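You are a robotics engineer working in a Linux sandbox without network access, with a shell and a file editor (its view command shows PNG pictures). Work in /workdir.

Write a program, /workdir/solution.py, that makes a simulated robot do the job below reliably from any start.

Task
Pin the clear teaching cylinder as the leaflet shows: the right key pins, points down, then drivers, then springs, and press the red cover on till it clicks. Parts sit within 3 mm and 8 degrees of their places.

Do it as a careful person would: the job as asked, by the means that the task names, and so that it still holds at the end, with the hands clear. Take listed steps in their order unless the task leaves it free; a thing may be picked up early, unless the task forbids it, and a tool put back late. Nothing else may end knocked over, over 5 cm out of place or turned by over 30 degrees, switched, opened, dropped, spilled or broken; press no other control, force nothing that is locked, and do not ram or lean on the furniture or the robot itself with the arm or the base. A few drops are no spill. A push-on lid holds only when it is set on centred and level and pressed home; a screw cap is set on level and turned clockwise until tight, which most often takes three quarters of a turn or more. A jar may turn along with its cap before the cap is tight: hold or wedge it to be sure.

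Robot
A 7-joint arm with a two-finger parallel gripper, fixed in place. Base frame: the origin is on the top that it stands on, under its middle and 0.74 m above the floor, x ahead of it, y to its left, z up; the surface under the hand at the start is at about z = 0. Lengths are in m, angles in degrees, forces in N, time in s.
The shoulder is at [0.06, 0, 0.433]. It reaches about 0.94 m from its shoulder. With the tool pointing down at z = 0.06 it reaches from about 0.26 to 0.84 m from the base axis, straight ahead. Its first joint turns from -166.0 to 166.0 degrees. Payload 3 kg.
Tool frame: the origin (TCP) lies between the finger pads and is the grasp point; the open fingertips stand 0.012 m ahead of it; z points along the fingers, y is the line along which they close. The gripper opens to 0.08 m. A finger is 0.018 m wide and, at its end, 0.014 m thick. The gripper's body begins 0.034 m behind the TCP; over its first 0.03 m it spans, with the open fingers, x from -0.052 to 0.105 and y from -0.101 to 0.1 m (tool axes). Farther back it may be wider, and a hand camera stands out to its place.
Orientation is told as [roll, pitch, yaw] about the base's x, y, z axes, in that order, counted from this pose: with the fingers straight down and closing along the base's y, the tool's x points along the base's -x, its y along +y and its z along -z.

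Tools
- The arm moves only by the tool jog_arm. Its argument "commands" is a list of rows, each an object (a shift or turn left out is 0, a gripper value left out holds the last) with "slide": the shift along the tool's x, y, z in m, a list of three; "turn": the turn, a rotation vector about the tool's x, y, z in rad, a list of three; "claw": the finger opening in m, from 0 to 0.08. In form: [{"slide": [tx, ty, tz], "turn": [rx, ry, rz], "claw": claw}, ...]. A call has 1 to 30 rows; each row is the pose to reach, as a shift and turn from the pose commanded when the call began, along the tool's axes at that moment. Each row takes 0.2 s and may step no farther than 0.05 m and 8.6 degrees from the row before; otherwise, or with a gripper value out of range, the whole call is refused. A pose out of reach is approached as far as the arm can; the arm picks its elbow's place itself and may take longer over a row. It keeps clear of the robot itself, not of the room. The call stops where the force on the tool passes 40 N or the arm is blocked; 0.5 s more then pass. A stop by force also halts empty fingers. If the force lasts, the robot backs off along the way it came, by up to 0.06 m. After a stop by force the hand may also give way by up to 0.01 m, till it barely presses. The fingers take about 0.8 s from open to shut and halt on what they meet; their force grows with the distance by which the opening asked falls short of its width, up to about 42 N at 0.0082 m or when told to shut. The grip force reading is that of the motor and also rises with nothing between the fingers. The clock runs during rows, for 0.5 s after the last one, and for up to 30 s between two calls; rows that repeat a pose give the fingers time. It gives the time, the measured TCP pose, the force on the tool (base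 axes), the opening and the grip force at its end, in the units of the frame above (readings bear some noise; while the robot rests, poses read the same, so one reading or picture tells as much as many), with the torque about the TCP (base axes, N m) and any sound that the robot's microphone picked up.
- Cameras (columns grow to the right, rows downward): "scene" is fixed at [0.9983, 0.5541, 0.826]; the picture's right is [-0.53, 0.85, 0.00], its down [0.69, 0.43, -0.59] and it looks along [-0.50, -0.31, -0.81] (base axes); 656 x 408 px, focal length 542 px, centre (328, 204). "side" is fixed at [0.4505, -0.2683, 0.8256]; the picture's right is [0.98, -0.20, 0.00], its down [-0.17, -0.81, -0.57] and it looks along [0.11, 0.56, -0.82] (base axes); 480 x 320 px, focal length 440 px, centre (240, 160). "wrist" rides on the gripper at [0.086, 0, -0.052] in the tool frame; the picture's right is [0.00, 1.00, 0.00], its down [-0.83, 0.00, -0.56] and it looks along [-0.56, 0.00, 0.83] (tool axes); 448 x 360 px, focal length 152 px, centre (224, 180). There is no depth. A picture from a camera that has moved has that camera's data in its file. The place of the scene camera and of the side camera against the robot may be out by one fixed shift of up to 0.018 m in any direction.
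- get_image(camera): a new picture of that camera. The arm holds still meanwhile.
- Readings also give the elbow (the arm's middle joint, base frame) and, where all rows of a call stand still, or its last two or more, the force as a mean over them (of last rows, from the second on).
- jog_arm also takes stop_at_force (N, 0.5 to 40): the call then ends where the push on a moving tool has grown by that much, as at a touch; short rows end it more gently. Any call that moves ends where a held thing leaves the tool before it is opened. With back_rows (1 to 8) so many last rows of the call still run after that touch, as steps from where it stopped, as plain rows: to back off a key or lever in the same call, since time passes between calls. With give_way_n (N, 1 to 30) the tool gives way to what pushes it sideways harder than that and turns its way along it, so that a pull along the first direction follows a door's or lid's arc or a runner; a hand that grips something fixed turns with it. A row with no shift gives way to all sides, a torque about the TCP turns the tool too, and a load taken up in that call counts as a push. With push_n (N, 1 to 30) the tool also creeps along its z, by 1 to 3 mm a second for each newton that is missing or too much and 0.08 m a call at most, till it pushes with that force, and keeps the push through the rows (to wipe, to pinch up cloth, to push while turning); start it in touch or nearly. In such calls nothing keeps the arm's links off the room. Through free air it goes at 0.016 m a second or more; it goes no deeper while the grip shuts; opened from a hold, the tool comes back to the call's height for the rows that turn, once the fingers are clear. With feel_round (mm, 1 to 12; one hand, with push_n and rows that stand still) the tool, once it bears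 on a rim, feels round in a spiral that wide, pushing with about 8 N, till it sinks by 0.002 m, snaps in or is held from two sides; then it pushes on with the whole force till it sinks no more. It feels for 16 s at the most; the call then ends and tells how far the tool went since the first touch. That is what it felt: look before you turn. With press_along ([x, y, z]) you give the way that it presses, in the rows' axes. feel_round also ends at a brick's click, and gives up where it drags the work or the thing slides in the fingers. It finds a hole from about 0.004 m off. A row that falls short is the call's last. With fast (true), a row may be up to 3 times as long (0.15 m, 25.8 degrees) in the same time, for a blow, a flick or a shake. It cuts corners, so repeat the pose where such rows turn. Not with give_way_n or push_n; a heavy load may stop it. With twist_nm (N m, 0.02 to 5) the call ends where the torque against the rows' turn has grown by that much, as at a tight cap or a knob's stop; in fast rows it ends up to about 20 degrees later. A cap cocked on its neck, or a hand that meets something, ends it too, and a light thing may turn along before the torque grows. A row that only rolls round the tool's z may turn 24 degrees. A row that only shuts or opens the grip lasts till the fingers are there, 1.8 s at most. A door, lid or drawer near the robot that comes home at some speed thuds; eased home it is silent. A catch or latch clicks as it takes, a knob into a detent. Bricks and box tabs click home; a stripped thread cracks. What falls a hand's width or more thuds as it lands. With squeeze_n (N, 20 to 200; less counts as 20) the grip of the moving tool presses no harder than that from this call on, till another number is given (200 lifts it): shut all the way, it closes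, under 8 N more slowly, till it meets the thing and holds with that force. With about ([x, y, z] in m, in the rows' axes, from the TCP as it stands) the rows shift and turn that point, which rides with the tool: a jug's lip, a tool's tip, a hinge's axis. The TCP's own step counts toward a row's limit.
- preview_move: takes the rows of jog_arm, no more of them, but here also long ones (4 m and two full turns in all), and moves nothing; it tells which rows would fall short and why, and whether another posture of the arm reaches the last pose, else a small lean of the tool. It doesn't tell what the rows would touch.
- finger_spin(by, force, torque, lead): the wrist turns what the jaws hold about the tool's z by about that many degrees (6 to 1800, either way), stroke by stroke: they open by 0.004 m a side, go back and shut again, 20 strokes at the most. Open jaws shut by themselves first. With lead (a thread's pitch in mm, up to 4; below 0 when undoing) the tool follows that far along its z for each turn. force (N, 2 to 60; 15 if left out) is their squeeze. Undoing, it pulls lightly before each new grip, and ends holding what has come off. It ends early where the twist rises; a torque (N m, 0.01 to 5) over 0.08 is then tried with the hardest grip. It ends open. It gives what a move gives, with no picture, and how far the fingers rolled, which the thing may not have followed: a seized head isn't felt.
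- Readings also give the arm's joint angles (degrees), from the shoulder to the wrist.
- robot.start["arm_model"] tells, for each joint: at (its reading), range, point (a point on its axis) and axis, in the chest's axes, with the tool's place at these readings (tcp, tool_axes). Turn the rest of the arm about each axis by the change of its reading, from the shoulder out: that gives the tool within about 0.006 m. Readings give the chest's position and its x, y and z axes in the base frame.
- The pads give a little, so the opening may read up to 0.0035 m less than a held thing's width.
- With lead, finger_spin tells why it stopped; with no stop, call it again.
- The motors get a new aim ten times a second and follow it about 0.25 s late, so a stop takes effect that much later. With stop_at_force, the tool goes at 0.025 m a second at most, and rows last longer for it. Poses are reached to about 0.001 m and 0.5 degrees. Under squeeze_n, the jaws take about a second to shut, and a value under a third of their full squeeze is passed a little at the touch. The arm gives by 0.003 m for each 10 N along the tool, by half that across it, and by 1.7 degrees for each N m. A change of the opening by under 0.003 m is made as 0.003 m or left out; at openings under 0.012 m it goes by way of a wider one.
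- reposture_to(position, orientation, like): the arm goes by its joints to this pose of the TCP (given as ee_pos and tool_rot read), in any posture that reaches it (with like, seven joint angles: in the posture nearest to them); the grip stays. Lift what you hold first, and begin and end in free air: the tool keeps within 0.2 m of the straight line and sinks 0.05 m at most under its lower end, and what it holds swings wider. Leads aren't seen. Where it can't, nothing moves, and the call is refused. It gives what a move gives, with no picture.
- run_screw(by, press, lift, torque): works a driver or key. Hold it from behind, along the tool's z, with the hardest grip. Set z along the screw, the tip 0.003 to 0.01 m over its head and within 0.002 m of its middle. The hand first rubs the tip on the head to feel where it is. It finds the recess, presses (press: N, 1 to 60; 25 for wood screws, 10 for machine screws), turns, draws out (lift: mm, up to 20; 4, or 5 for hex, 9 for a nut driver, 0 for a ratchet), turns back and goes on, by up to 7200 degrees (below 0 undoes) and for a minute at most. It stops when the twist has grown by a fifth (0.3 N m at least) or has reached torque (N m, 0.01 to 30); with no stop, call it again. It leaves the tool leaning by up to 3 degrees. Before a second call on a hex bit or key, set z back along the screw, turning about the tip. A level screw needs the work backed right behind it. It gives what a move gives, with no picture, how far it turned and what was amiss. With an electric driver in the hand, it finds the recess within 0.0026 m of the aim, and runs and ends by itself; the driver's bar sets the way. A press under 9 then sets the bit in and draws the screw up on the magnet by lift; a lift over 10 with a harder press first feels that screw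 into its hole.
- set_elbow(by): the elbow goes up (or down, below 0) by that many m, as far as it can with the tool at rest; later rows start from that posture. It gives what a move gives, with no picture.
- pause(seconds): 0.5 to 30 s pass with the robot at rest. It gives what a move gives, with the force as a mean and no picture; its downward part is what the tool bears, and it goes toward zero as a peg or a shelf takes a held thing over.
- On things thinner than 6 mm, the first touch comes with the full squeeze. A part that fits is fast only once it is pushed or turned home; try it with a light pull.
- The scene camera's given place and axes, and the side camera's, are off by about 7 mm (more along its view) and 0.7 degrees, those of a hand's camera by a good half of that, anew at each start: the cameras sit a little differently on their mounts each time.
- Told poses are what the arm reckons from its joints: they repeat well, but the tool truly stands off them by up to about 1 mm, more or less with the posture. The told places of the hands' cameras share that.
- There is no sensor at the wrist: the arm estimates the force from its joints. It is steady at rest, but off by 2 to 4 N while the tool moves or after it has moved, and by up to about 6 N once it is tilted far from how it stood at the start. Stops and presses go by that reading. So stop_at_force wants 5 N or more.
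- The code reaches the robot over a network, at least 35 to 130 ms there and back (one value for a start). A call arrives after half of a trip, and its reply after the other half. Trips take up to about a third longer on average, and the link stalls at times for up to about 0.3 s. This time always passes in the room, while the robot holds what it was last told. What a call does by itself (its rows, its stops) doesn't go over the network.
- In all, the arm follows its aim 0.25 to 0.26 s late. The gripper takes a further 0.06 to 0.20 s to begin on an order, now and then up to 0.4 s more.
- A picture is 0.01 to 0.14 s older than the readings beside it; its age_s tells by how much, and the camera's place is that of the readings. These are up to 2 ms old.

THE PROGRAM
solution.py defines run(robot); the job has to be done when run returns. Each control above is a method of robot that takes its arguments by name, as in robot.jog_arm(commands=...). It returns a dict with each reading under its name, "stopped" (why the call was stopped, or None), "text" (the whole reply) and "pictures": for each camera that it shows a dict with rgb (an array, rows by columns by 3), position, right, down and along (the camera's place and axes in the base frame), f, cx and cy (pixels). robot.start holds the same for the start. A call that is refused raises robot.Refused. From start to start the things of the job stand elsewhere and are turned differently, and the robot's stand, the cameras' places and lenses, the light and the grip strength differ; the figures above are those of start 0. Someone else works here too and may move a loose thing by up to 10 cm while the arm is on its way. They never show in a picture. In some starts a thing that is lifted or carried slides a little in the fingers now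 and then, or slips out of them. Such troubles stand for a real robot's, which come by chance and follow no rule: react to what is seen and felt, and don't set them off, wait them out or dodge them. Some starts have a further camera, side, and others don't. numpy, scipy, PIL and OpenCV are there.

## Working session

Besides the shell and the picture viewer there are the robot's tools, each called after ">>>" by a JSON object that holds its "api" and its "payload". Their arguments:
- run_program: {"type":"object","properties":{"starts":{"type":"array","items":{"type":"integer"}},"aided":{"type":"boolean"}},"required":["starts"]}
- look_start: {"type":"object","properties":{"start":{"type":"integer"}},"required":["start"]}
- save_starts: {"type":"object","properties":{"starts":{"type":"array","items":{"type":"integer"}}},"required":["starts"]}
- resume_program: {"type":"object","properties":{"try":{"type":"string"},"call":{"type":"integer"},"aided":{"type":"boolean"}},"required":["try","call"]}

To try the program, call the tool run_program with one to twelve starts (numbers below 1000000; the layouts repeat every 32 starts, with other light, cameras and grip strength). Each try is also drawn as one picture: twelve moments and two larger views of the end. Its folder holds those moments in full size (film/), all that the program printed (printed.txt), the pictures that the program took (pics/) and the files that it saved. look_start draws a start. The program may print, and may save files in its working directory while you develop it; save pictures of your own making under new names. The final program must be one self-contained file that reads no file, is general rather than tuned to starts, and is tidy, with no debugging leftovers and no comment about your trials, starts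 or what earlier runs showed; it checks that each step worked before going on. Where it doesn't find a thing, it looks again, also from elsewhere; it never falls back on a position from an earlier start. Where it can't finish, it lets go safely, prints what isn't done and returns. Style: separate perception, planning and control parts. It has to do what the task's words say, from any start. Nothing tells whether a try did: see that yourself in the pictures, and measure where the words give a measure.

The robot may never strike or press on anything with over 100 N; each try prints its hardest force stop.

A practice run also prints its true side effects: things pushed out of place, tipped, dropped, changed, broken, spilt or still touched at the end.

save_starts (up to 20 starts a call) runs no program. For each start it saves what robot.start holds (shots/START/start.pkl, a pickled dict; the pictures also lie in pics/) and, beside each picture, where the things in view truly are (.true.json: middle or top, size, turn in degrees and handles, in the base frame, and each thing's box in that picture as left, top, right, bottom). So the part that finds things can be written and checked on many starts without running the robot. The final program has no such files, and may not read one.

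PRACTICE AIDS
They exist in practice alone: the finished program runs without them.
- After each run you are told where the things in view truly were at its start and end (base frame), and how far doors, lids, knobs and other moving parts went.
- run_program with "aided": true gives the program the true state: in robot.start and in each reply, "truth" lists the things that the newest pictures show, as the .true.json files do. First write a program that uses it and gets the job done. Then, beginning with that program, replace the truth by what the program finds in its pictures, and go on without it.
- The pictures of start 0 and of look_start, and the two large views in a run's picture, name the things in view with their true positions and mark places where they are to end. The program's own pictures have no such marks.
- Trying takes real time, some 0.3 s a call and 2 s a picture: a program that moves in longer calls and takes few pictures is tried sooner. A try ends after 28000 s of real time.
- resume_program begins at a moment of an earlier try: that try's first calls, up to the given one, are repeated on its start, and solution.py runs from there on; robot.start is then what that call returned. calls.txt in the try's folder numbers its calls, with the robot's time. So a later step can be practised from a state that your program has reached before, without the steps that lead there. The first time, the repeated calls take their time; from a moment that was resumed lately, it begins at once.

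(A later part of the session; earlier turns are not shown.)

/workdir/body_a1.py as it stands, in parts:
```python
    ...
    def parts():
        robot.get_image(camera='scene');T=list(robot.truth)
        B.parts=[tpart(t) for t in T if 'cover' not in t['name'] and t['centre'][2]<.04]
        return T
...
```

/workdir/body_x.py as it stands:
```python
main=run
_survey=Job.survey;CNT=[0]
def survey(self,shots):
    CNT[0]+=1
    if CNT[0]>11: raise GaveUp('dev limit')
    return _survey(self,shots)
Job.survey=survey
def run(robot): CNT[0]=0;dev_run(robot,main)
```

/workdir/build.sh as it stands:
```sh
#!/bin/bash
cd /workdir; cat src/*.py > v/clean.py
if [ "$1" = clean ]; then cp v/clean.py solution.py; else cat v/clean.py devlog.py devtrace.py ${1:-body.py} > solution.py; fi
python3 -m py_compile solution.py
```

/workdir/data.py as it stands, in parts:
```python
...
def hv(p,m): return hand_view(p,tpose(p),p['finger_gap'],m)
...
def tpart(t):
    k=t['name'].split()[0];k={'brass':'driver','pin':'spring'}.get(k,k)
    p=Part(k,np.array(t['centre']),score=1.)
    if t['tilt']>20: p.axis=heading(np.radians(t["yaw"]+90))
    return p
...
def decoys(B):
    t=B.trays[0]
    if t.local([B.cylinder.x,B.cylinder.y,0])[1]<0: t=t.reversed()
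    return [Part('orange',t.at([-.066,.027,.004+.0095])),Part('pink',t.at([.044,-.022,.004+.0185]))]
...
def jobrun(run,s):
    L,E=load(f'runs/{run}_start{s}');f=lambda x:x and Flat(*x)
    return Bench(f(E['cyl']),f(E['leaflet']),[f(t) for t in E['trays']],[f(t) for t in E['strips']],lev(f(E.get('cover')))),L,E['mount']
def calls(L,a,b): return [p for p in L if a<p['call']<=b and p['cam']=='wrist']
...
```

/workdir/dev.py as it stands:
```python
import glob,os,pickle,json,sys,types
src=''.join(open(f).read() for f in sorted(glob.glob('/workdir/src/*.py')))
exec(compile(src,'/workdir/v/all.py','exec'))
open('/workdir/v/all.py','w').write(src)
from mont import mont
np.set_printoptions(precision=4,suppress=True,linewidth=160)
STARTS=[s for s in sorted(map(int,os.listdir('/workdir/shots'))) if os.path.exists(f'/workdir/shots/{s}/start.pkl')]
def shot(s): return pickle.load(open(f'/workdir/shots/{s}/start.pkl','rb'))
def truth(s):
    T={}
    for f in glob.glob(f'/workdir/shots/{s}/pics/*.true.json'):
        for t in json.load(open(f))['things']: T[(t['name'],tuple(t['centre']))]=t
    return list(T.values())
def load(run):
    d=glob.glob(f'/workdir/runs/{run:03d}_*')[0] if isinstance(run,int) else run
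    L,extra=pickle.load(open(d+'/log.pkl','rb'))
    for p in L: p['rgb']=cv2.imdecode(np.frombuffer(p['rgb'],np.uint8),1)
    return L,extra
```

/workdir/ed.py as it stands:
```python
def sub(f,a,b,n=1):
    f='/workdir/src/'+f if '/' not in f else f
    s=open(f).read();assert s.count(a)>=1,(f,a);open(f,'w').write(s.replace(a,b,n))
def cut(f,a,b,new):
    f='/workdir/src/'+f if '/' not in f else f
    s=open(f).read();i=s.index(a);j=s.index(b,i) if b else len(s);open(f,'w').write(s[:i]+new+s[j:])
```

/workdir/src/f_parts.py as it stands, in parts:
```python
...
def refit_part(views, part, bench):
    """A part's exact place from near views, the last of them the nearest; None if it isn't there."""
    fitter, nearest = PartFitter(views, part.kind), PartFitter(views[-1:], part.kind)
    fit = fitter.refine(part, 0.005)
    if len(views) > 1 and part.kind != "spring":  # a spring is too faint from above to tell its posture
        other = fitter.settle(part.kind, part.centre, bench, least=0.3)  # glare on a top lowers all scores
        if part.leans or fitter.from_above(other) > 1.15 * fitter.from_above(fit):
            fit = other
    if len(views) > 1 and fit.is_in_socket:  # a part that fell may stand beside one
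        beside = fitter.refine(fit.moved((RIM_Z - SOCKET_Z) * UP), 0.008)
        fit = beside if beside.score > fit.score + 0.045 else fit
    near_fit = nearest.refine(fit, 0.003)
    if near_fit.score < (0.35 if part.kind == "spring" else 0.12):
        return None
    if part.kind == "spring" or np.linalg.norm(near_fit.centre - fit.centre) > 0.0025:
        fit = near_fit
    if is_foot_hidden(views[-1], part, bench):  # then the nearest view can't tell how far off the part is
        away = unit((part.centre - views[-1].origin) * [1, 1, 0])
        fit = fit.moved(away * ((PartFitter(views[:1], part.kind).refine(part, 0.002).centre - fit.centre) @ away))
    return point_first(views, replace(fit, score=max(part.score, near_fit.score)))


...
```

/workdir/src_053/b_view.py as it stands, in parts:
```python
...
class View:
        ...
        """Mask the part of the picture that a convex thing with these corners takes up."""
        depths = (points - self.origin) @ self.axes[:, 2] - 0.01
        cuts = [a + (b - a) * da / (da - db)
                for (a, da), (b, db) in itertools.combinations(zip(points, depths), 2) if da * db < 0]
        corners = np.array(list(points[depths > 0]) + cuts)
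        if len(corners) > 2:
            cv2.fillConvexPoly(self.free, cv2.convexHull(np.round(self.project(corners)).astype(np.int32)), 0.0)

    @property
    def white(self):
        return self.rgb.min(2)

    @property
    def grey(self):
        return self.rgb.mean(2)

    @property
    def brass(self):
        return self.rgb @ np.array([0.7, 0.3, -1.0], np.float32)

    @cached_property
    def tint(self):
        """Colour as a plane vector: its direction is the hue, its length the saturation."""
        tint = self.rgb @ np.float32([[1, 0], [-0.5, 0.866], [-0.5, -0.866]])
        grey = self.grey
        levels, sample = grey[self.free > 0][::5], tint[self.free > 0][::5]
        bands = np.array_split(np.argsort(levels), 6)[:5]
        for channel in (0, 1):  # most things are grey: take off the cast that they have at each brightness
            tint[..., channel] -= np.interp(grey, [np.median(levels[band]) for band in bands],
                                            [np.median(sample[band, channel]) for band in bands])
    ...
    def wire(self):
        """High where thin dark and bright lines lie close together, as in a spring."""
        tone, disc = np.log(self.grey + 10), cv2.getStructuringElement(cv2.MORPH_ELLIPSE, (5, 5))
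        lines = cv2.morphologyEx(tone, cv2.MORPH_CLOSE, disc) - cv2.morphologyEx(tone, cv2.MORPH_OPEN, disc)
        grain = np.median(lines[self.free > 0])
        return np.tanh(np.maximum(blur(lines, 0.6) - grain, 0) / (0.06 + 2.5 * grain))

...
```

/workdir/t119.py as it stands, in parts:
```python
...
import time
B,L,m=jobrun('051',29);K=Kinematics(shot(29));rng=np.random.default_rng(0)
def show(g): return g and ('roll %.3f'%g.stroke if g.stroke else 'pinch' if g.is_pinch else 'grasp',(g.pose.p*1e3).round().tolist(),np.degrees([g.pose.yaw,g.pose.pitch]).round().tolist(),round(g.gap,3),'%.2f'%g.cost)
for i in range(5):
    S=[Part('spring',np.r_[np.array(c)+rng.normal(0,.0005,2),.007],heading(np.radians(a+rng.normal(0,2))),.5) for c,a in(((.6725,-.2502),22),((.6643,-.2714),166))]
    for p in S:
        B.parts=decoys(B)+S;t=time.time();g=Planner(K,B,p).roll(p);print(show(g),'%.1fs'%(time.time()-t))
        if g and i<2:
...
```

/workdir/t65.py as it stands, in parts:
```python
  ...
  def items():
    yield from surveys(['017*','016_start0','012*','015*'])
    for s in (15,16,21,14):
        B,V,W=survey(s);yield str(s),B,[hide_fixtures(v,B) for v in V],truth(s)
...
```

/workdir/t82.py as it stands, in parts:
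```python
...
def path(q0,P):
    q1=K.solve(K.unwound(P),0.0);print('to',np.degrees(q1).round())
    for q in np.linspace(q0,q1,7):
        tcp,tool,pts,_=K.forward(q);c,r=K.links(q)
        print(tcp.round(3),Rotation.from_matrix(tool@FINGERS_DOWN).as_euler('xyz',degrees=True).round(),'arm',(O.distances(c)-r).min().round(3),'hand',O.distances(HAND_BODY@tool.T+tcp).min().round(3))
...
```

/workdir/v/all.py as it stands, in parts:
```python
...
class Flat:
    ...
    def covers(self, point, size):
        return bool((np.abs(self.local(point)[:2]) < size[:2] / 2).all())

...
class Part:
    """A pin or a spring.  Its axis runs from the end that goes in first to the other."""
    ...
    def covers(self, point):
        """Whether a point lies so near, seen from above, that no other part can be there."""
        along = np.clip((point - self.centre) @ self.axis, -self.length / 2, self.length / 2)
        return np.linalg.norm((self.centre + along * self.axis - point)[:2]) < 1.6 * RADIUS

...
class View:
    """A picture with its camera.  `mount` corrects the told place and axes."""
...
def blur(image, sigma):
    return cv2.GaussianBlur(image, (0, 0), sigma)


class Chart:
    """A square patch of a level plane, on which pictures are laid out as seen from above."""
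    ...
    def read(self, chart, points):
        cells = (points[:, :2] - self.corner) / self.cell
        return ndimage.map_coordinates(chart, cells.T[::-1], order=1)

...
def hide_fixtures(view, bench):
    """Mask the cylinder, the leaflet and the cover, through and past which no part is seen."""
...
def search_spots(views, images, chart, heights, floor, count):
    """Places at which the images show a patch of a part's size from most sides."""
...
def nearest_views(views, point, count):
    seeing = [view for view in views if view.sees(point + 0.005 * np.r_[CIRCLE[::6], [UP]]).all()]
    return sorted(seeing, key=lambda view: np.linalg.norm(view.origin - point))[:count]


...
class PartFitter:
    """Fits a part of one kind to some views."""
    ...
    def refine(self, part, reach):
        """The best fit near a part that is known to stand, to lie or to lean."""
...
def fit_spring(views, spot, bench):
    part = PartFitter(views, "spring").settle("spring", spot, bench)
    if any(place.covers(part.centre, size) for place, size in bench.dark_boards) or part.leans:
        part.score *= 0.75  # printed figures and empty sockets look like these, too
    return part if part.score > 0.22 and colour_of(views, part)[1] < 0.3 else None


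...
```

View /workdir/v/a.png

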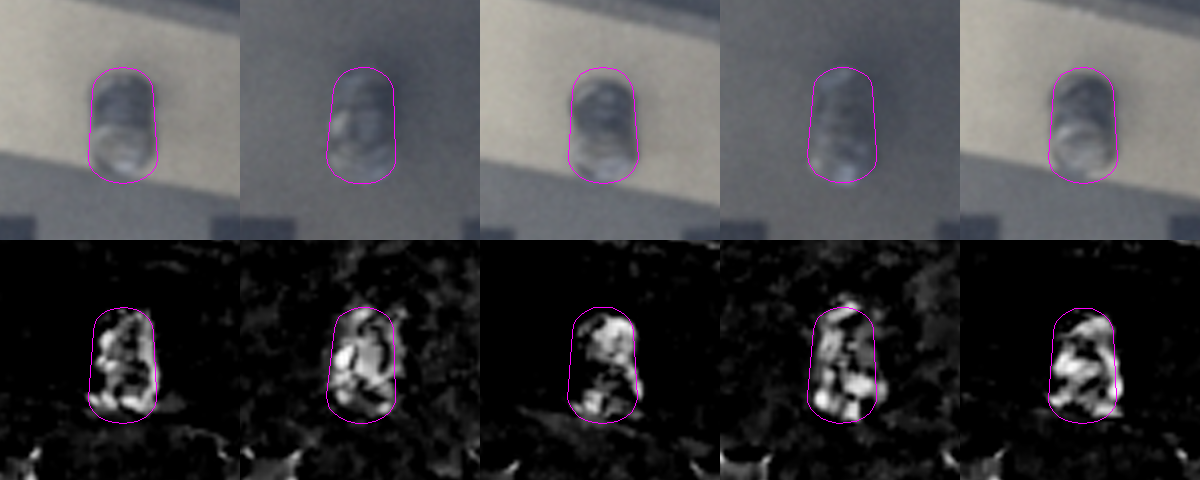

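```bash
cd /workdir; cat > t126.py <<'E'
import glob,re,numpy as np
R={}
for f in sorted(glob.glob('runs/0[345]*_start*/out.txt')):
    t=open(f).read()
    s=[l for l in t.split('\n') if l.startswith(' survey')]
    if not s or 'prepare' not in t: continue
    sc=sorted(map(float,re.findall(r'spring[^(]*\([^)]* ([\d.]+)\)',s[0])))[::-1]
    near=[float(x) for x in re.findall(r'approach .*-> opt\[spring[^(]*\([^)]* ([\d.]+)\).*pin sp',t)]
    none=len(re.findall(r'approach [^ ]* \w+\[spring.*-> None',t))
    if len(sc)>=5: R[f.split('/')[1].split('_')[1]]=(np.median(sc[:5]),sc,near,none,f.split('/')[1])
print(len(R),np.percentile([r[0] for r in R.values()],[0,2,5,10,25,50,75,100]))
for k,r in sorted(R.items(),key=lambda kv:kv[1][0])[:14]: print(r[4],r[1],r[2],r[3])
E
python3 t126.py; ls runs/*/log.pkl | wc -l
```

```text
61 [0.32 0.41 0.5  0.5  0.57 0.6  0.64 0.69]
054_start199 [0.38, 0.35, 0.32, 0.32, 0.32] [0.38, 0.38, 0.35, 0.39, 0.38] 5
054_start192 [0.52, 0.51, 0.39, 0.37, 0.34] [0.58, 0.53, 0.37, 0.36, 0.4] 1
037_start81 [0.54, 0.53, 0.49, 0.45, 0.36] [0.6, 0.57, 0.51, 0.47, 0.54] 0
037_start82 [0.53, 0.51, 0.5, 0.49, 0.47] [0.64, 0.5, 0.63, 0.66, 0.67] 9
043_start98 [0.53, 0.53, 0.5, 0.49, 0.42] [0.61, 0.57, 0.61, 0.58, 0.68] 0
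053_start162 [0.52, 0.5, 0.5, 0.49, 0.44] [0.6, 0.63, 0.66, 0.66, 0.54] 0
053_start183 [0.66, 0.62, 0.5, 0.49, 0.48, 0.48] [0.79, 0.83, 0.65, 0.6, 0.64] 1
051_start27 [0.54, 0.52, 0.51, 0.5, 0.49] [0.73, 0.52, 0.7, 0.53, 0.62] 0
053_start189 [0.62, 0.53, 0.51, 0.49, 0.44] [0.84, 0.6, 0.69, 0.79, 0.75] 1
043_start117 [0.6, 0.58, 0.52, 0.51, 0.42] [0.64, 0.71, 0.71, 0.63, 0.47] 0
036_start35 [0.65, 0.54, 0.53, 0.52, 0.51] [0.65, 0.71, 0.57, 0.61, 0.63] 0
053_start168 [0.61, 0.53, 0.53, 0.52, 0.48] [] 0
053_start170 [0.6, 0.55, 0.53, 0.51, 0.49] [0.72, 0.71, 0.56, 0.59, 0.62] 0
053_start184 [0.57, 0.56, 0.54, 0.54, 0.52] [0.72, 0.63, 0.62, 0.64, 0.6] 0
136
```

```bash
cd /workdir; cat > t127.py <<'E'
from data import *
import re
def soft(v):
    g=lambda s:np.hypot(*np.gradient(blur(v.grey,s)))
    a,b=g(.5),g(2.0)
    k=(b>np.percentile(b,97))&(a>=cv2.dilate(a,np.ones((3,3)))*.9)
    return np.median(a[k]/b[k])
out=[]
for d in sorted(glob.glob('runs/0[45]*_start*')):
    if not os.path.exists(d+'/log.pkl') or not os.path.exists(d+'/out.txt'): continue
    t=open(d+'/out.txt').read();s=[l for l in t.split('\n') if l.startswith(' survey')]
    if not s or 'prepare' not in t: continue
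    sc=sorted(map(float,re.findall(r'spring[^(]*\([^)]* ([\d.]+)\)',s[0])))[::-1]
    try:L,E=load(d)
    except Exception: continue
    V=[hv(p,E['mount']) for p in L[1:14] if p['cam']=='wrist']
    gr=[]
    for v in V:
        tone=np.log(v.grey+10);disc=cv2.getStructuringElement(cv2.MORPH_ELLIPSE,(5,5))
        gr.append(np.median((cv2.morphologyEx(tone,cv2.MORPH_CLOSE,disc)-cv2.morphologyEx(tone,cv2.MORPH_OPEN,disc))[v.free>0]))
    S=[soft(v) for v in V]
    out.append((np.median(sc[:5]),d[5:],np.median(S),np.std(S),np.median(gr),np.median([np.median(v.grey) for v in V])))
for o in sorted(out): print('%.2f %s sharp %.2f+-%.2f grain %.3f grey %.0f'%o)
E
python3 t127.py
```

```text
0.62 043_start111 sharp 2.80+-0.09 grain 0.031 grey 129
nan 040_start46 sharp 2.56+-0.07 grain 0.010 grey 118
nan 041_start46 sharp 2.58+-0.07 grain 0.010 grey 132
nan 042_start46 sharp 2.57+-0.07 grain 0.010 grey 131
0.32 054_start199 sharp 1.97+-0.04 grain 0.019 grey 126
0.39 054_start192 sharp 2.08+-0.05 grain 0.019 grey 136
0.50 043_start98 sharp 2.53+-0.06 grain 0.029 grey 145
0.50 053_start162 sharp 2.34+-0.05 grain 0.018 grey 130
0.50 053_start183 sharp 3.39+-0.18 grain 0.018 grey 127
0.51 051_start27 sharp 2.13+-0.06 grain 0.010 grey 129
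0.51 053_start189 sharp 3.45+-0.24 grain 0.019 grey 91
0.53 053_start168 sharp 2.48+-0.06 grain 0.020 grey 132
0.53 053_start170 sharp 3.26+-0.23 grain 0.016 grey 141
0.54 052_start29 sharp 3.20+-0.17 grain 0.024 grey 143
0.54 053_start184 sharp 3.09+-0.18 grain 0.013 grey 142
0.56 047_start131 sharp 3.09+-0.16 grain 0.012 grey 137
0.57 043_start97 sharp 2.53+-0.08 grain 0.021 grey 155
0.57 047_start149 sharp 3.19+-0.17 grain 0.031 grey 134
0.57 049_start24 sharp 3.30+-0.21 grain 0.020 grey 164
0.57 051_start24 sharp 3.31+-0.22 grain 0.021 grey 166
0.57 054_start201 sharp 3.31+-0.21 grain 0.016 grey 141
0.58 047_start132 sharp 2.56+-0.06 grain 0.016 grey 134
0.58 054_start194 sharp 3.15+-0.16 grain 0.021 grey 135
0.59 047_start144 sharp 3.04+-0.16 grain 0.019 grey 137
0.59 051_start29 sharp 3.19+-0.18 grain 0.025 grey 141
0.60 047_start139 sharp 3.24+-0.17 grain 0.024 grey 167
0.60 051_start22 sharp 2.33+-0.04 grain 0.011 grey 131
0.60 053_start160 sharp 2.64+-0.08 grain 0.016 grey 175
0.60 054_start196 sharp 2.63+-0.07 grain 0.012 grey 111
0.61 047_start133 sharp 3.12+-0.17 grain 0.024 grey 120
0.61 054_start193 sharp 3.01+-0.16 grain 0.020 grey 127
0.62 043_start100 sharp 3.27+-0.17 grain 0.032 grey 150
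0.62 043_start101 sharp 2.60+-0.07 grain 0.010 grey 143
0.62 043_start113 sharp 2.61+-0.06 grain 0.010 grey 151
0.62 053_start179 sharp 2.96+-0.12 grain 0.021 grey 133
0.62 053_start180 sharp 2.50+-0.04 grain 0.014 grey 136
0.64 043_start103 sharp 3.48+-0.25 grain 0.034 grey 131
nan 045_start117 sharp 2.34+-0.04 grain 0.010 grey 126
nan 046_start117 sharp 2.34+-0.05 grain 0.011 grey 115
0.60 054_start202 sharp 2.56+-0.08 grain 0.024 grey 128
0.62 053_start166 sharp 2.61+-0.08 grain 0.009 grey 152
0.64 047_start137 sharp 3.17+-0.17 grain 0.019 grey 133
0.64 054_start195 sharp 3.23+-0.20 grain 0.031 grey 139
0.64 054_start197 sharp 2.93+-0.11 grain 0.032 grey 147
0.65 054_start200 sharp 2.72+-0.07 grain 0.021 grey 133
0.66 053_start174 sharp 2.90+-0.13 grain 0.015 grey 173
0.66 053_start178 sharp 2.98+-0.11 grain 0.027 grey 157
0.66 054_start198 sharp 2.51+-0.06 grain 0.011 grey 135
0.67 054_start174 sharp 2.90+-0.13 grain 0.015 grey 174
0.69 047_start141 sharp 3.33+-0.24 grain 0.031 grey 123
numpy/_core/fromnumeric.py:3860: RuntimeWarning: Mean of empty slice.
  return _methods._mean(a, axis=axis, dtype=dtype,
numpy/_core/_methods.py:144: RuntimeWarning: invalid value encountered in scalar divide
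  ret = ret.dtype.type(ret / rcount)
```

```bash
cd /workdir; cat > t128.py <<'E'
from data import *
import re,multiprocessing as mp
def mk(size,pre,c0,c1):
    def wire(self):
        tone=np.log(self.grey+10)
        if pre: tone=blur(tone,pre)
        disc=cv2.getStructuringElement(cv2.MORPH_ELLIPSE,(size,size))
        lines = cv2.morphologyEx(tone, cv2.MORPH_CLOSE, disc) - cv2.morphologyEx(tone, cv2.MORPH_OPEN, disc)
        grain = np.median(lines[self.free > 0])
        return np.tanh(np.maximum(blur(lines, 0.6) - grain, 0) / (c0 + c1 * grain))
    return wire
VAR={'cur':(5,0,.06,2.5),'gain':(5,0,.02,2.0),'pre5':(5,.6,.02,2.5),'d7':(7,0,.06,2.5),'pre7':(7,.6,.05,2.5)}
def case(a):
    run,s=a
    B,L,m=jobrun(run,s);t=open(f'runs/{run}_start{s}/out.txt').read()
    end=int(re.search(r' survey #(\d+)',t)[1]);P=calls(L,0,end)
    T={}
    for p in P:
        for x in p['truth'] or []:
            if 'pin' in x['name'] and 'rack' not in x['name']: T[tuple(np.round(x['centre'],2))]=x
    T=[tpart(x) for x in T.values()];S=[x for x in T if x.kind=='spring'];pins=[x for x in T if x.kind!='spring']+decoys(B)
    out=[]
    for name,par in VAR.items():
        f=mk(*par);View.wire=cached_property(f);View.wire.__set_name__(View,'wire')
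        V=[hide_fixtures(hv(p,m),B) for p in P];chart=Chart([B.cylinder.x,B.cylinder.y],.46,.002);parts=list(pins)
        for spot in search_spots(V,[v.wire for v in V],chart,(0.011,0.019),.12,40):
            near=nearest_views(V,spot,6)
            if len(near)>=2 and not any(q.covers(spot) for q in parts):
                q=fit_spring(near,spot,B)
                if q and not any(o.covers(q.centre) for o in parts): parts.append(q)
        F_=parts[len(pins):];d=lambda q:min(np.linalg.norm((q.centre-x.centre)[:2]) for x in S)
        tr=sorted([q.score for q in F_ if d(q)<.008]);ph=sorted([q.score for q in F_ if d(q)>=.008])[::-1][:3]
        err=[d(q)*1e3 for q in F_ if d(q)<.008]
        ns=[];ne=[]
        for mm in re.finditer(r'approach #(\d+)-(\d+) \w+\[spring\(([-\d. ]+) [\d.]+\)',t):
            W=[hv(p,m) for p in calls(L,int(mm[1]),int(mm[2]))];part=Part('spring',np.array(list(map(float,mm[3].split())))/1e3)
            if not W or not W[-1]: continue
            tt=[np.array(x['centre']) for x in calls(L,int(mm[1]),int(mm[2]))[-1]['truth'] if x['name']=='pin spring']
            e=lambda c:min([np.linalg.norm((c-x)[:2]) for x in tt]+[1])
            if e(part.centre)>.008: continue
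            nf=PartFitter(W[-1:],'spring').refine(PartFitter(W,'spring').refine(part,.005),.003);ns.append(nf.score);ne.append(e(nf.centre)*1e3)
        out.append('%s_%d %-5s true %s err %.1f ph %s | near %.2f-%.2f err %.1f max %.1f'%(run,s,name,np.round(tr,2),np.mean(err),np.round(ph,2),min(ns),max(ns),np.mean(ne),max(ne)))
    return '\n'.join(out)
if __name__=='__main__':
    cv2.setNumThreads(1)
    for r in mp.Pool(2).imap(case,[('054',199),('054',192),('051',27),('053',162),('051',22),('043',98)]): print(r,flush=True)
E
time OMP_NUM_THREADS=1 python3 t128.py
```

```text
054_199 cur   true [0.32 0.32 0.32 0.35 0.38] err 1.4 ph [0.27 0.25 0.25] | near 0.28-0.39 err 1.0 max 1.8
054_199 gain  true [0.42 0.43 0.44 0.46 0.47] err 1.3 ph [0.36 0.3  0.27] | near 0.39-0.54 err 1.0 max 2.3
054_199 pre5  true [0.42 0.43 0.43 0.44 0.45] err 1.4 ph [0.41 0.31 0.3 ] | near 0.37-0.55 err 1.0 max 1.4
054_199 d7    true [0.38 0.38 0.39 0.41 0.42] err 1.2 ph [0.28 0.28 0.27] | near 0.36-0.48 err 0.9 max 1.6
054_199 pre7  true [0.39 0.42 0.42 0.42 0.44] err 1.3 ph [0.41 0.31 0.3 ] | near 0.39-0.53 err 0.9 max 1.8
054_192 cur   true [0.34 0.37 0.39 0.51 0.52] err 1.1 ph [0.26 0.25 0.24] | near 0.34-0.58 err 1.2 max 1.7
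054_192 gain  true [0.44 0.45 0.47 0.6  0.62] err 1.1 ph [0.35 0.33 0.29] | near 0.44-0.73 err 1.3 max 2.1
054_192 pre5  true [0.43 0.43 0.46 0.59 0.59] err 1.1 ph [0.38 0.31 0.25] | near 0.46-0.73 err 1.9 max 3.1
054_192 d7    true [0.4  0.42 0.44 0.54 0.58] err 1.0 ph [0.34 0.28 0.25] | near 0.42-0.66 err 1.6 max 4.1
054_192 pre7  true [0.4  0.42 0.45 0.54 0.58] err 1.1 ph [0.5  0.3  0.25] | near 0.46-0.71 err 2.4 max 5.0
051_27 cur   true [0.5  0.51 0.52 0.53 0.54] err 1.6 ph [0.34 0.31 0.25] | near 0.52-0.73 err 2.5 max 3.7
051_27 gain  true [0.49 0.54 0.57 0.6  0.64] err 1.6 ph [0.41 0.31 0.27] | near 0.57-0.76 err 2.2 max 3.0
051_27 pre5  true [0.47 0.52 0.55 0.56 0.58] err 1.8 ph [0.32 0.28 0.27] | near 0.53-0.76 err 2.4 max 3.9
051_27 d7    true [0.51 0.53 0.54 0.58 0.59] err 1.5 ph [0.42 0.3  0.3 ] | near 0.52-0.78 err 2.3 max 3.9
051_27 pre7  true [0.49 0.5  0.51 0.57 0.58] err 1.6 ph [0.45 0.34 0.33] | near 0.48-0.76 err 2.5 max 4.6
053_162 cur   true [0.44 0.49 0.5  0.5  0.52] err 0.7 ph [0.29 0.27 0.26] | near 0.54-0.66 err 0.7 max 1.0
053_162 gain  true [0.51 0.52 0.54 0.58 0.59] err 0.9 ph [0.36 0.3  0.28] | near 0.58-0.74 err 0.7 max 0.9
053_162 pre5  true [0.45 0.48 0.49 0.52 0.53] err 0.8 ph [0.4  0.32 0.29] | near 0.54-0.67 err 1.1 max 2.0
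053_162 d7    true [0.5  0.51 0.52 0.56 0.57] err 0.6 ph [0.32 0.29 0.28] | near 0.56-0.69 err 0.7 max 1.1
053_162 pre7  true [0.47 0.49 0.49 0.54 0.55] err 0.8 ph [0.33 0.32 0.31] | near 0.53-0.63 err 1.3 max 3.1
051_22 cur   true [0.52 0.55 0.6  0.61 0.61] err 0.8 ph [0.31 0.24 0.23] | near 0.61-0.86 err 0.7 max 1.0
051_22 gain  true [0.49 0.59 0.61 0.65 0.67] err 0.9 ph [0.37 0.31 0.29] | near 0.68-0.86 err 0.6 max 1.0
051_22 pre5  true [0.44 0.55 0.56 0.6  0.64] err 1.2 ph [0.3  0.29 0.25] | near 0.64-0.84 err 0.7 max 1.2
051_22 d7    true [0.48 0.58 0.62 0.63 0.65] err 0.9 ph [0.28 0.26 0.25] | near 0.65-0.86 err 0.7 max 0.9
051_22 pre7  true [0.44 0.56 0.57 0.59 0.6 ] err 1.1 ph [0.29 0.28 0.27] | near 0.61-0.81 err 0.9 max 1.6
043_98 cur   true [0.42 0.49 0.5  0.53 0.53] err 0.6 ph [0.28 0.24 0.23] | near 0.57-0.68 err 0.7 max 1.4
043_98 gain  true [0.44 0.52 0.56 0.61 0.63] err 0.8 ph [0.3  0.28 0.25] | near 0.65-0.73 err 0.8 max 1.4
043_98 pre5  true [0.41 0.46 0.46 0.54 0.56] err 0.9 ph [0.28 0.26 0.26] | near 0.56-0.67 err 1.7 max 4.2
043_98 d7    true [0.42 0.48 0.52 0.6  0.61] err 0.7 ph [0.28 0.27 0.26] | near 0.58-0.71 err 0.8 max 1.3
043_98 pre7  true [0.4  0.45 0.45 0.53 0.58] err 0.9 ph [0.28 0.28 0.28] | near 0.54-0.64 err 0.9 max 1.6
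real	2m32.885s
user	4m9.110s
sys	0m2.606s
```

```bash
cd /workdir; cat > e3.py <<'E'
from ed import *
sub('b_view.py','''    @cached_property
    def wire(self):''','''    @property
    def sharpness(self):
        """One for a sharp picture; less for a soft one, in which thin lines come out faint."""
        fine, coarse = (np.hypot(*np.gradient(blur(self.grey, sigma))) for sigma in (0.5, 2.0))
        edges = (coarse > np.percentile(coarse, 97)) & (fine >= 0.9 * cv2.dilate(fine, np.ones((3, 3))))
        return float(np.clip(np.median(fine[edges] / coarse[edges]) - 1.4, 0.45, 1.0))

    @cached_property
    def wire(self):''')
sub('b_view.py','return np.tanh(np.maximum(blur(lines, 0.6) - grain, 0) / (0.06 + 2.5 * grain))','return np.tanh(np.maximum(blur(lines, 0.6) - grain, 0) / ((0.06 + 2.5 * grain) * self.sharpness))')
E
python3 e3.py; cat > t129.py <<'E'
from data import *
for run,s in [('054',199),('054',192),('051',27),('053',162),('051',22),('043',98),('053',168),('054',198),('054',196),('054',193)]:
    B,L,m=jobrun(run,s);S=[hv(p,m).sharpness for p in L[::2] if p['cam']=='wrist'];print(run,s,np.percentile(S,[0,10,50,90,100]).round(2),hv(L[3],m).wire.dtype)
E
python3 t129.py; sed -e "s/^VAR=.*/VAR={'new':None}/" -e "s/^        f=mk(\*par).*/        pass/" t128.py > t130.py; OMP_NUM_THREADS=1 python3 t130.py; sed -e "s/^for d in sorted(glob.*/for d in ['runs\/054_start199','runs\/054_start192','runs\/051_start27','runs\/053_start162','runs\/051_start22']:/" t122.py > t131.py; python3 t131.py
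```

```text
054 199 [0.46 0.5  0.56 0.6  0.67] float32
054 192 [0.59 0.63 0.67 0.72 0.77] float32
051 27 [0.51 0.71 0.79 0.85 0.92] float32
053 162 [0.8  0.87 0.96 1.   1.  ] float32
051 22 [0.78 0.84 0.91 0.97 1.  ] float32
043 98 [0.87 1.   1.   1.   1.  ] float32
053 168 [0.87 0.96 1.   1.   1.  ] float32
054 198 [0.89 1.   1.   1.   1.  ] float32
054 196 [1. 1. 1. 1. 1.] float32
054 193 [1. 1. 1. 1. 1.] float32
054_199 new   true [0.42 0.42 0.43 0.45 0.47] err 1.3 ph [0.34 0.3  0.27] | near 0.39-0.57 err 1.0 max 2.3
054_192 new   true [0.41 0.44 0.44 0.58 0.6 ] err 1.1 ph [0.31 0.28 0.24] | near 0.42-0.70 err 1.2 max 1.7
051_27 new   true [0.52 0.54 0.55 0.57 0.58] err 1.6 ph [0.38 0.31 0.26] | near 0.55-0.76 err 2.4 max 3.4
053_162 new   true [0.45 0.49 0.51 0.52 0.53] err 0.7 ph [0.29 0.28 0.26] | near 0.55-0.68 err 0.7 max 1.0
051_22 new   true [0.53 0.56 0.61 0.62 0.62] err 0.8 ph [0.31 0.24 0.23] | near 0.65-0.87 err 0.7 max 1.0
043_98 new   true [0.42 0.49 0.5  0.53 0.53] err 0.6 ph [0.28 0.24 0.23] | near 0.57-0.68 err 0.7 max 1.4
now False runs/051_start27 277 spring 1
now False runs/051_start22 156 driver 0
now False runs/051_start22 328 spring 4
75 3
pos key 25 [0.62 0.65 0.69 0.82]
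pos driver 25 [0.41 0.42 0.48 0.61]
pos spring 25 [0.54 0.55 0.6  0.68]
neg driver same chamber 25 [0.   0.09 0.23 0.28]
neg key next 20 [0.   0.07 0.15 0.17]
neg spring same chamber 25 [-0.2  -0.11  0.1   0.14]
neg driver next 20 [0.   0.03 0.07 0.08]
neg spring next 20 [-0.2  -0.05  0.    0.02]
```

```bash
cd /workdir; python3 - <<'E'
s=open('t130.py').read()
s=s.replace("run,s=a\n","run,s,bl,nz=a\n").replace("    end=int(","    rng=np.random.default_rng(0)\n    for p in L:\n        x=p['rgb'].astype(np.float32)\n        if bl: x=blur(x,bl)\n        p['rgb']=np.clip(x+rng.normal(0,nz,x.shape),0,255).round()\n    end=int(")
s=s[:s.index("imap(case,")]+"imap(case,[('054',199,0,2.5),('054',199,.5,1.5),('054',199,.6,3),('054',192,.5,3)]): print(r,flush=True)\n"
open('t132.py','w').write(s)
E
OMP_NUM_THREADS=1 python3 t132.py
```

```text
054_199 new   true [0.34 0.35 0.36 0.37 0.39] err 1.3 ph [0.26 0.26 0.26] | near 0.31-0.49 err 1.1 max 2.0
054_199 new   true [0.4  0.41 0.41 0.43 0.44] err 1.4 ph [0.35 0.29 0.29] | near 0.36-0.53 err 1.2 max 2.3
054_199 new   true [0.29 0.32 0.32 0.34 0.36] err 1.7 ph [0.32 0.25 0.25] | near 0.28-0.39 err 1.7 max 3.2
054_192 new   true [0.34 0.35 0.37 0.51 0.52] err 1.1 ph [0.27 0.25 0.23] | near 0.34-0.59 err 1.3 max 2.1
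```

```bash
cd /workdir; cat > e3.py <<'E'
from ed import *
sub('f_parts.py','if near_fit.score < (0.35 if part.kind == "spring" else 0.12):','if near_fit.score < (min(0.35, 0.75 * part.score) if part.kind == "spring" else 0.12):')
E
python3 e3.py; cat > ver.py <<'E'
"""Sheet of the last look at the chambers before the cover, and the last look at the cover, from a try's pics."""
import sys,glob,json,re,cv2,numpy as np,os
run=sys.argv[1];T=[]
for d in sorted(glob.glob(f'runs/{run}_start*'),key=lambda d:int(d.split('start')[1])):
    P=sorted(glob.glob(d+'/pics/*_wrist.png'),key=lambda f:int(os.path.basename(f).split('_')[0]))
    C=[json.load(open(f[:-4]+'.json')) for f in P]
    c0=np.mean([c['position'] for c in C[2:6]],0)[:2]   # the four views round the cylinder
    def crop(i,z):
        c=C[i];im=cv2.imread(P[i]);v=np.r_[c0,z]-c['position'];x,y,w=(v@np.array(c[k]) for k in('right','down','along'))
        px,py=x/w*c['f']+c['cx'],y/w*c['f']+c['cy']
        M=np.array([[-2.0,0,2*px+220],[0,-2.0,2*py+95]])
        return cv2.warpAffine(im,M,(440,190),flags=cv2.INTER_CUBIC)
    def red(i):
        im=cv2.imread(P[i]).astype(int);return ((im[...,2]-im[...,1]>60)&(im[...,2]>1.7*im[...,1])).sum()
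    near=[i for i,c in enumerate(C) if np.linalg.norm(np.array(c['position'][:2])-c0)<.13 and .2<c['position'][2]<.25 and i>len(C)//2 and red(i)<700]
    a=crop(near[-1],.105);b=crop(len(P)-1,.105)
    cv2.putText(a,d.split('start')[1],(4,18),0,.6,(0,255,255),2);T.append(np.hstack([a,b]) if len(sys.argv)>2 else a)
n=1 if len(sys.argv)>2 else 3
if len(sys.argv)>2: n=2
T+=[T[0]*0]*(-len(T)%n)
cv2.imwrite('v/a.png',np.vstack([np.hstack(T[i:i+n]) for i in range(0,len(T),n)]))
E
python3 ver.py 054
```

```text
Traceback (most recent call last):
  File "/workdir/ver.py", line 16, in <module>
    a=crop(near[-1],.105);b=crop(len(P)-1,.105)
           ~~~~^^^^
IndexError: list index out of range
```

View /workdir/v/a.png

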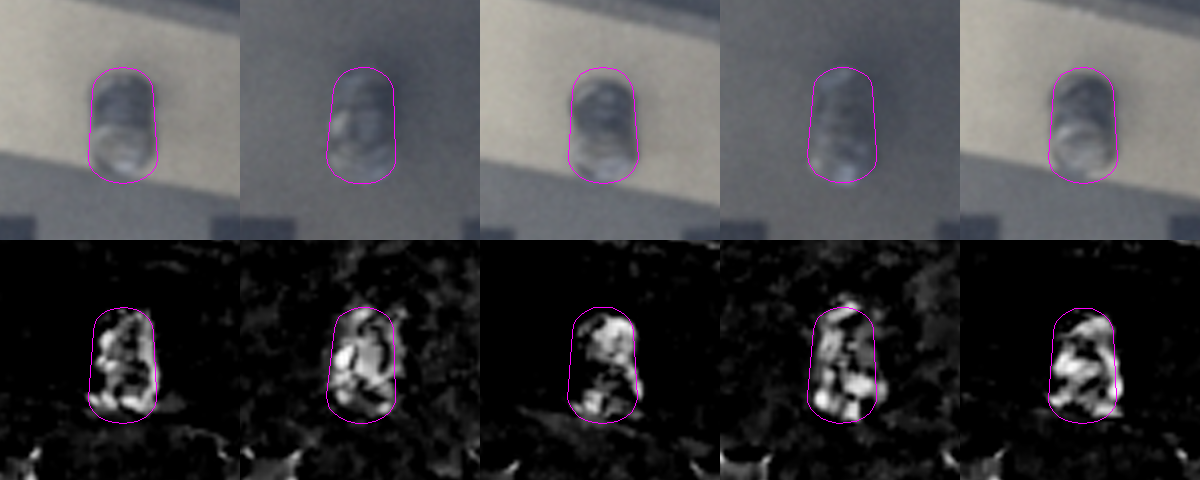

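```bash
cd /workdir; for s in 174 196 202; do ls runs/054_start$s/pics | grep png | tr '\n' ' '; echo; done; ls runs/048_start22/ runs/048_start22/pics | head -20; df -h /workdir | tail -1
```

```text
000_scene.png 000_side.png 000_wrist.png 004_wrist.png 006_wrist.png 009_wrist.png 012_wrist.png 016_wrist.png 021_wrist.png 024_wrist.png 026_wrist.png 030_wrist.png 034_wrist.png 037_wrist.png 039_wrist.png 041_wrist.png 045_wrist.png 050_wrist.png 055_wrist.png 060_wrist.png 066_wrist.png 074_wrist.png 076_wrist.png 079_wrist.png 085_wrist.png 093_wrist.png 097_wrist.png 102_wrist.png 109_wrist.png 115_wrist.png 117_wrist.png 120_wrist.png 126_wrist.png 133_wrist.png 138_wrist.png 142_wrist.png 150_wrist.png 156_wrist.png 161_wrist.png 165_wrist.png 172_wrist.png 177_wrist.png 180_wrist.png 185_wrist.png 189_wrist.png 195_wrist.png 200_wrist.png 203_wrist.png 209_wrist.png 213_wrist.png 220_wrist.png 225_wrist.png 229_wrist.png 234_wrist.png 240_wrist.png 247_wrist.png 251_wrist.png 255_wrist.png 262_wrist.png 268_wrist.png 271_wrist.png 275_wrist.png 282_wrist.png 287_wrist.png 294_wrist.png 298_wrist.png 304_wrist.png 309_wrist.png 315_wrist.png 319_wrist.png 325_wrist.png 331_wrist.png 335_wrist.png 339_wrist.png 345_wrist.png 352_wrist.png 356_wrist.png 360_wrist.png 367_wrist.png 372_wrist.png 375_wrist.png 381_wrist.png 386_wrist.png 391_wrist.png 398_wrist.png 
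000_scene.png 000_side.png 000_wrist.png 004_wrist.png 006_wrist.png 011_wrist.png 015_wrist.png 019_wrist.png 027_wrist.png 029_wrist.png 032_wrist.png 034_wrist.png 036_wrist.png 039_wrist.png 041_wrist.png 043_wrist.png 048_wrist.png 056_wrist.png 063_wrist.png 068_wrist.png 075_wrist.png 081_wrist.png 088_wrist.png 093_wrist.png 099_wrist.png 106_wrist.png 111_wrist.png 115_wrist.png 121_wrist.png 127_wrist.png 134_wrist.png 138_wrist.png 144_wrist.png 150_wrist.png 156_wrist.png 160_wrist.png 172_wrist.png 175_wrist.png 177_wrist.png 180_wrist.png 182_wrist.png 184_wrist.png 186_wrist.png 191_wrist.png 193_wrist.png 199_wrist.png 203_wrist.png 207_wrist.png 220_wrist.png 227_wrist.png 233_wrist.png 237_wrist.png 244_wrist.png 249_wrist.png 252_wrist.png 258_wrist.png 267_wrist.png 269_wrist.png 271_wrist.png 274_wrist.png 276_wrist.png 278_wrist.png 280_wrist.png 282_wrist.png 286_wrist.png 292_wrist.png 298_wrist.png 302_wrist.png 308_wrist.png 314_wrist.png 318_wrist.png 322_wrist.png 328_wrist.png 334_wrist.png 337_wrist.png 342_wrist.png 347_wrist.png 353_wrist.png 357_wrist.png 363_wrist.png 368_wrist.png 374_wrist.png 379_wrist.png 383_wrist.png 389_wrist.png 396_wrist.png 399_wrist.png 403_wrist.png 408_wrist.png 413_wrist.png 417_wrist.png 422_wrist.png 428_wrist.png 434_wrist.png 437_wrist.png 442_wrist.png 450_wrist.png 455_wrist.png 458_wrist.png 463_wrist.png 470_wrist.png 475_wrist.png 480_wrist.png 485_wrist.png 489_wrist.png 495_wrist.png 499_wrist.png 504_wrist.png 513_wrist.png 
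000_scene.png 000_side.png 000_wrist.png 005_wrist.png 009_wrist.png 012_wrist.png 016_wrist.png 020_wrist.png 025_wrist.png 028_wrist.png 030_wrist.png 034_wrist.png 038_wrist.png 041_wrist.png 043_wrist.png 045_wrist.png 049_wrist.png 054_wrist.png 060_wrist.png 064_wrist.png 070_wrist.png 076_wrist.png 079_wrist.png 082_wrist.png 088_wrist.png 095_wrist.png 100_wrist.png 104_wrist.png 111_wrist.png 117_wrist.png 121_wrist.png 125_wrist.png 131_wrist.png 138_wrist.png 142_wrist.png 147_wrist.png 155_wrist.png 160_wrist.png 164_wrist.png 169_wrist.png 175_wrist.png 180_wrist.png 184_wrist.png 188_wrist.png 195_wrist.png 200_wrist.png 204_wrist.png 209_wrist.png 215_wrist.png 221_wrist.png 224_wrist.png 228_wrist.png 233_wrist.png 239_wrist.png 245_wrist.png 249_wrist.png 254_wrist.png 259_wrist.png 265_wrist.png 271_wrist.png 274_wrist.png 278_wrist.png 282_wrist.png 288_wrist.png 293_wrist.png 296_wrist.png 300_wrist.png 306_wrist.png 312_wrist.png 317_wrist.png 322_wrist.png 327_wrist.png 332_wrist.png 336_wrist.png 341_wrist.png 349_wrist.png 354_wrist.png 358_wrist.png 363_wrist.png 368_wrist.png 374_wrist.png 377_wrist.png 385_wrist.png 391_wrist.png 395_wrist.png 401_wrist.png 410_wrist.png 
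runs/048_start22/:
calls.txt
film.png
printed.txt
solution.py
/dev/vda        252G  4.8G   77G   6% /ls: cannot access 'runs/048_start22/pics': No such file or directory
```

```bash
cd /workdir; cat > ver.py <<'E'
"""Sheet of the last look at the chambers before the cover, from a try's pics."""
import sys,glob,json,re,cv2,numpy as np,os
run=sys.argv[1];T=[]
for d in sorted(glob.glob(f'runs/{run}_start*'),key=lambda d:int(d.split('start')[1])):
    P=sorted(glob.glob(d+'/pics/*_wrist.png'),key=lambda f:int(os.path.basename(f).split('_')[0]))
    C=[json.load(open(f[:-4]+'.json')) for f in P]
    row=np.array(C[-1]['along'][:2]);row/=np.linalg.norm(row);c0=C[-1]['position'][:2]+.086*row;side=np.array([-row[1],row[0]])
    def crop(i,z):
        c=C[i];im=cv2.imread(P[i]);v=np.r_[c0,z]-c['position'];x,y,w=(v@np.array(c[k]) for k in('right','down','along'))
        px,py=x/w*c['f']+c['cx'],y/w*c['f']+c['cy']
        M=np.array([[-2.4,0,2.4*px+220],[0,-2.4,2.4*py+105]])
        return cv2.warpAffine(im,M,(440,230),flags=cv2.INTER_CUBIC)
    near=[i for i,c in enumerate(C) if abs((c['position'][:2]-c0)@row)<.06 and .06<abs((c['position'][:2]-c0)@side)<.115 and .19<c['position'][2]<.25 and abs(np.array(c['right'][:2])@row)>.9]
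    a=crop(near[-1],.10) if near else np.zeros((230,440,3),np.uint8)
    cv2.putText(a,d.split('start')[1]+' %d/%d'%((near or [0])[-1],len(C)-1),(4,18),0,.6,(0,255,255),2);T.append(a)
n=3
T+=[T[0]*0]*(-len(T)%n)
cv2.imwrite('v/a.png',np.vstack([np.hstack(T[i:i+n]) for i in range(0,len(T),n)]))
E
python3 ver.py 054 && echo ok
```

```text
ok
```

View /workdir/v/a.png

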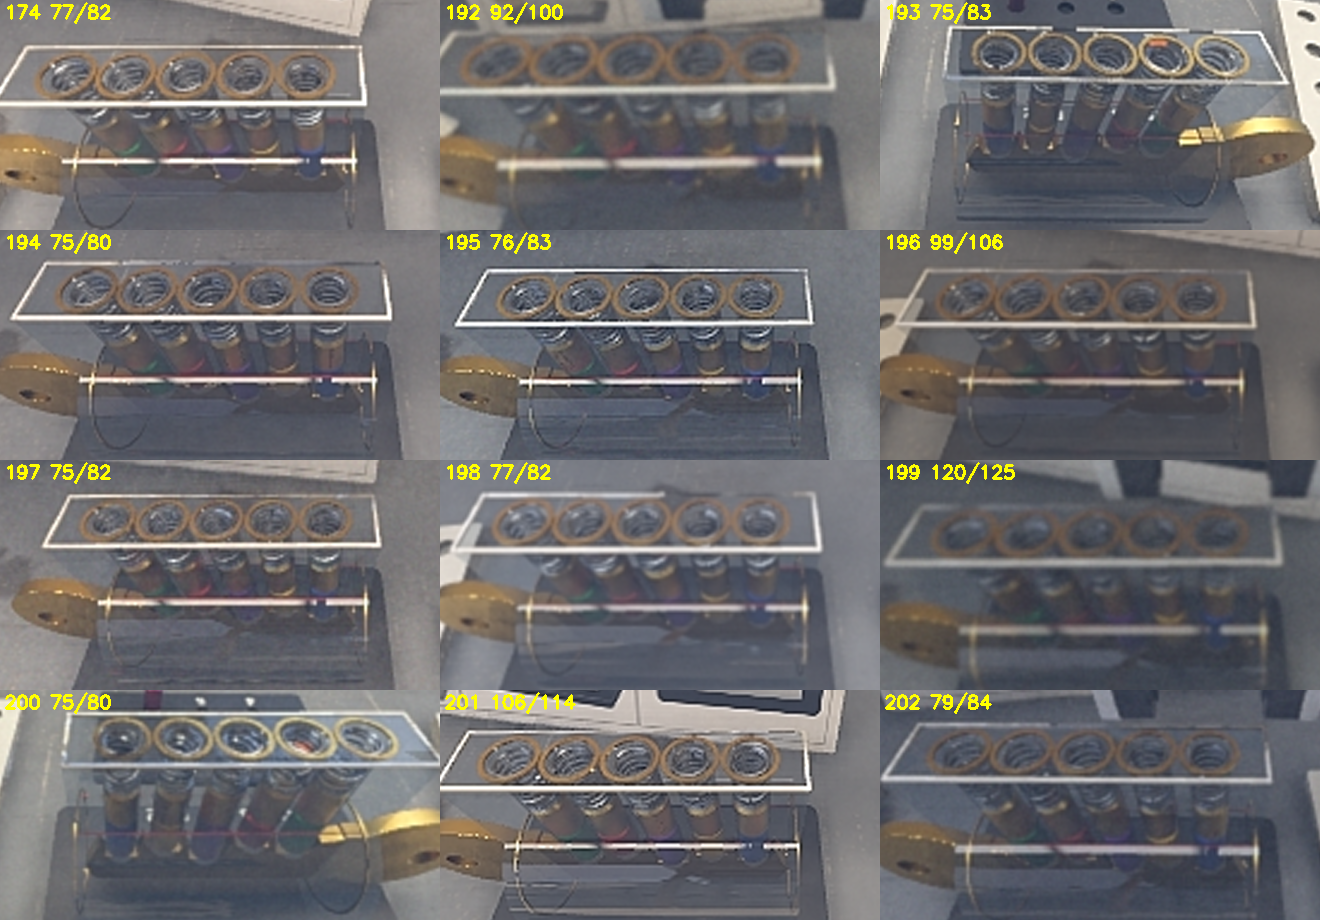

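```bash
cd /workdir; ./build.sh body_x.py; cp -r src src_055
```

```text
(no output)
```

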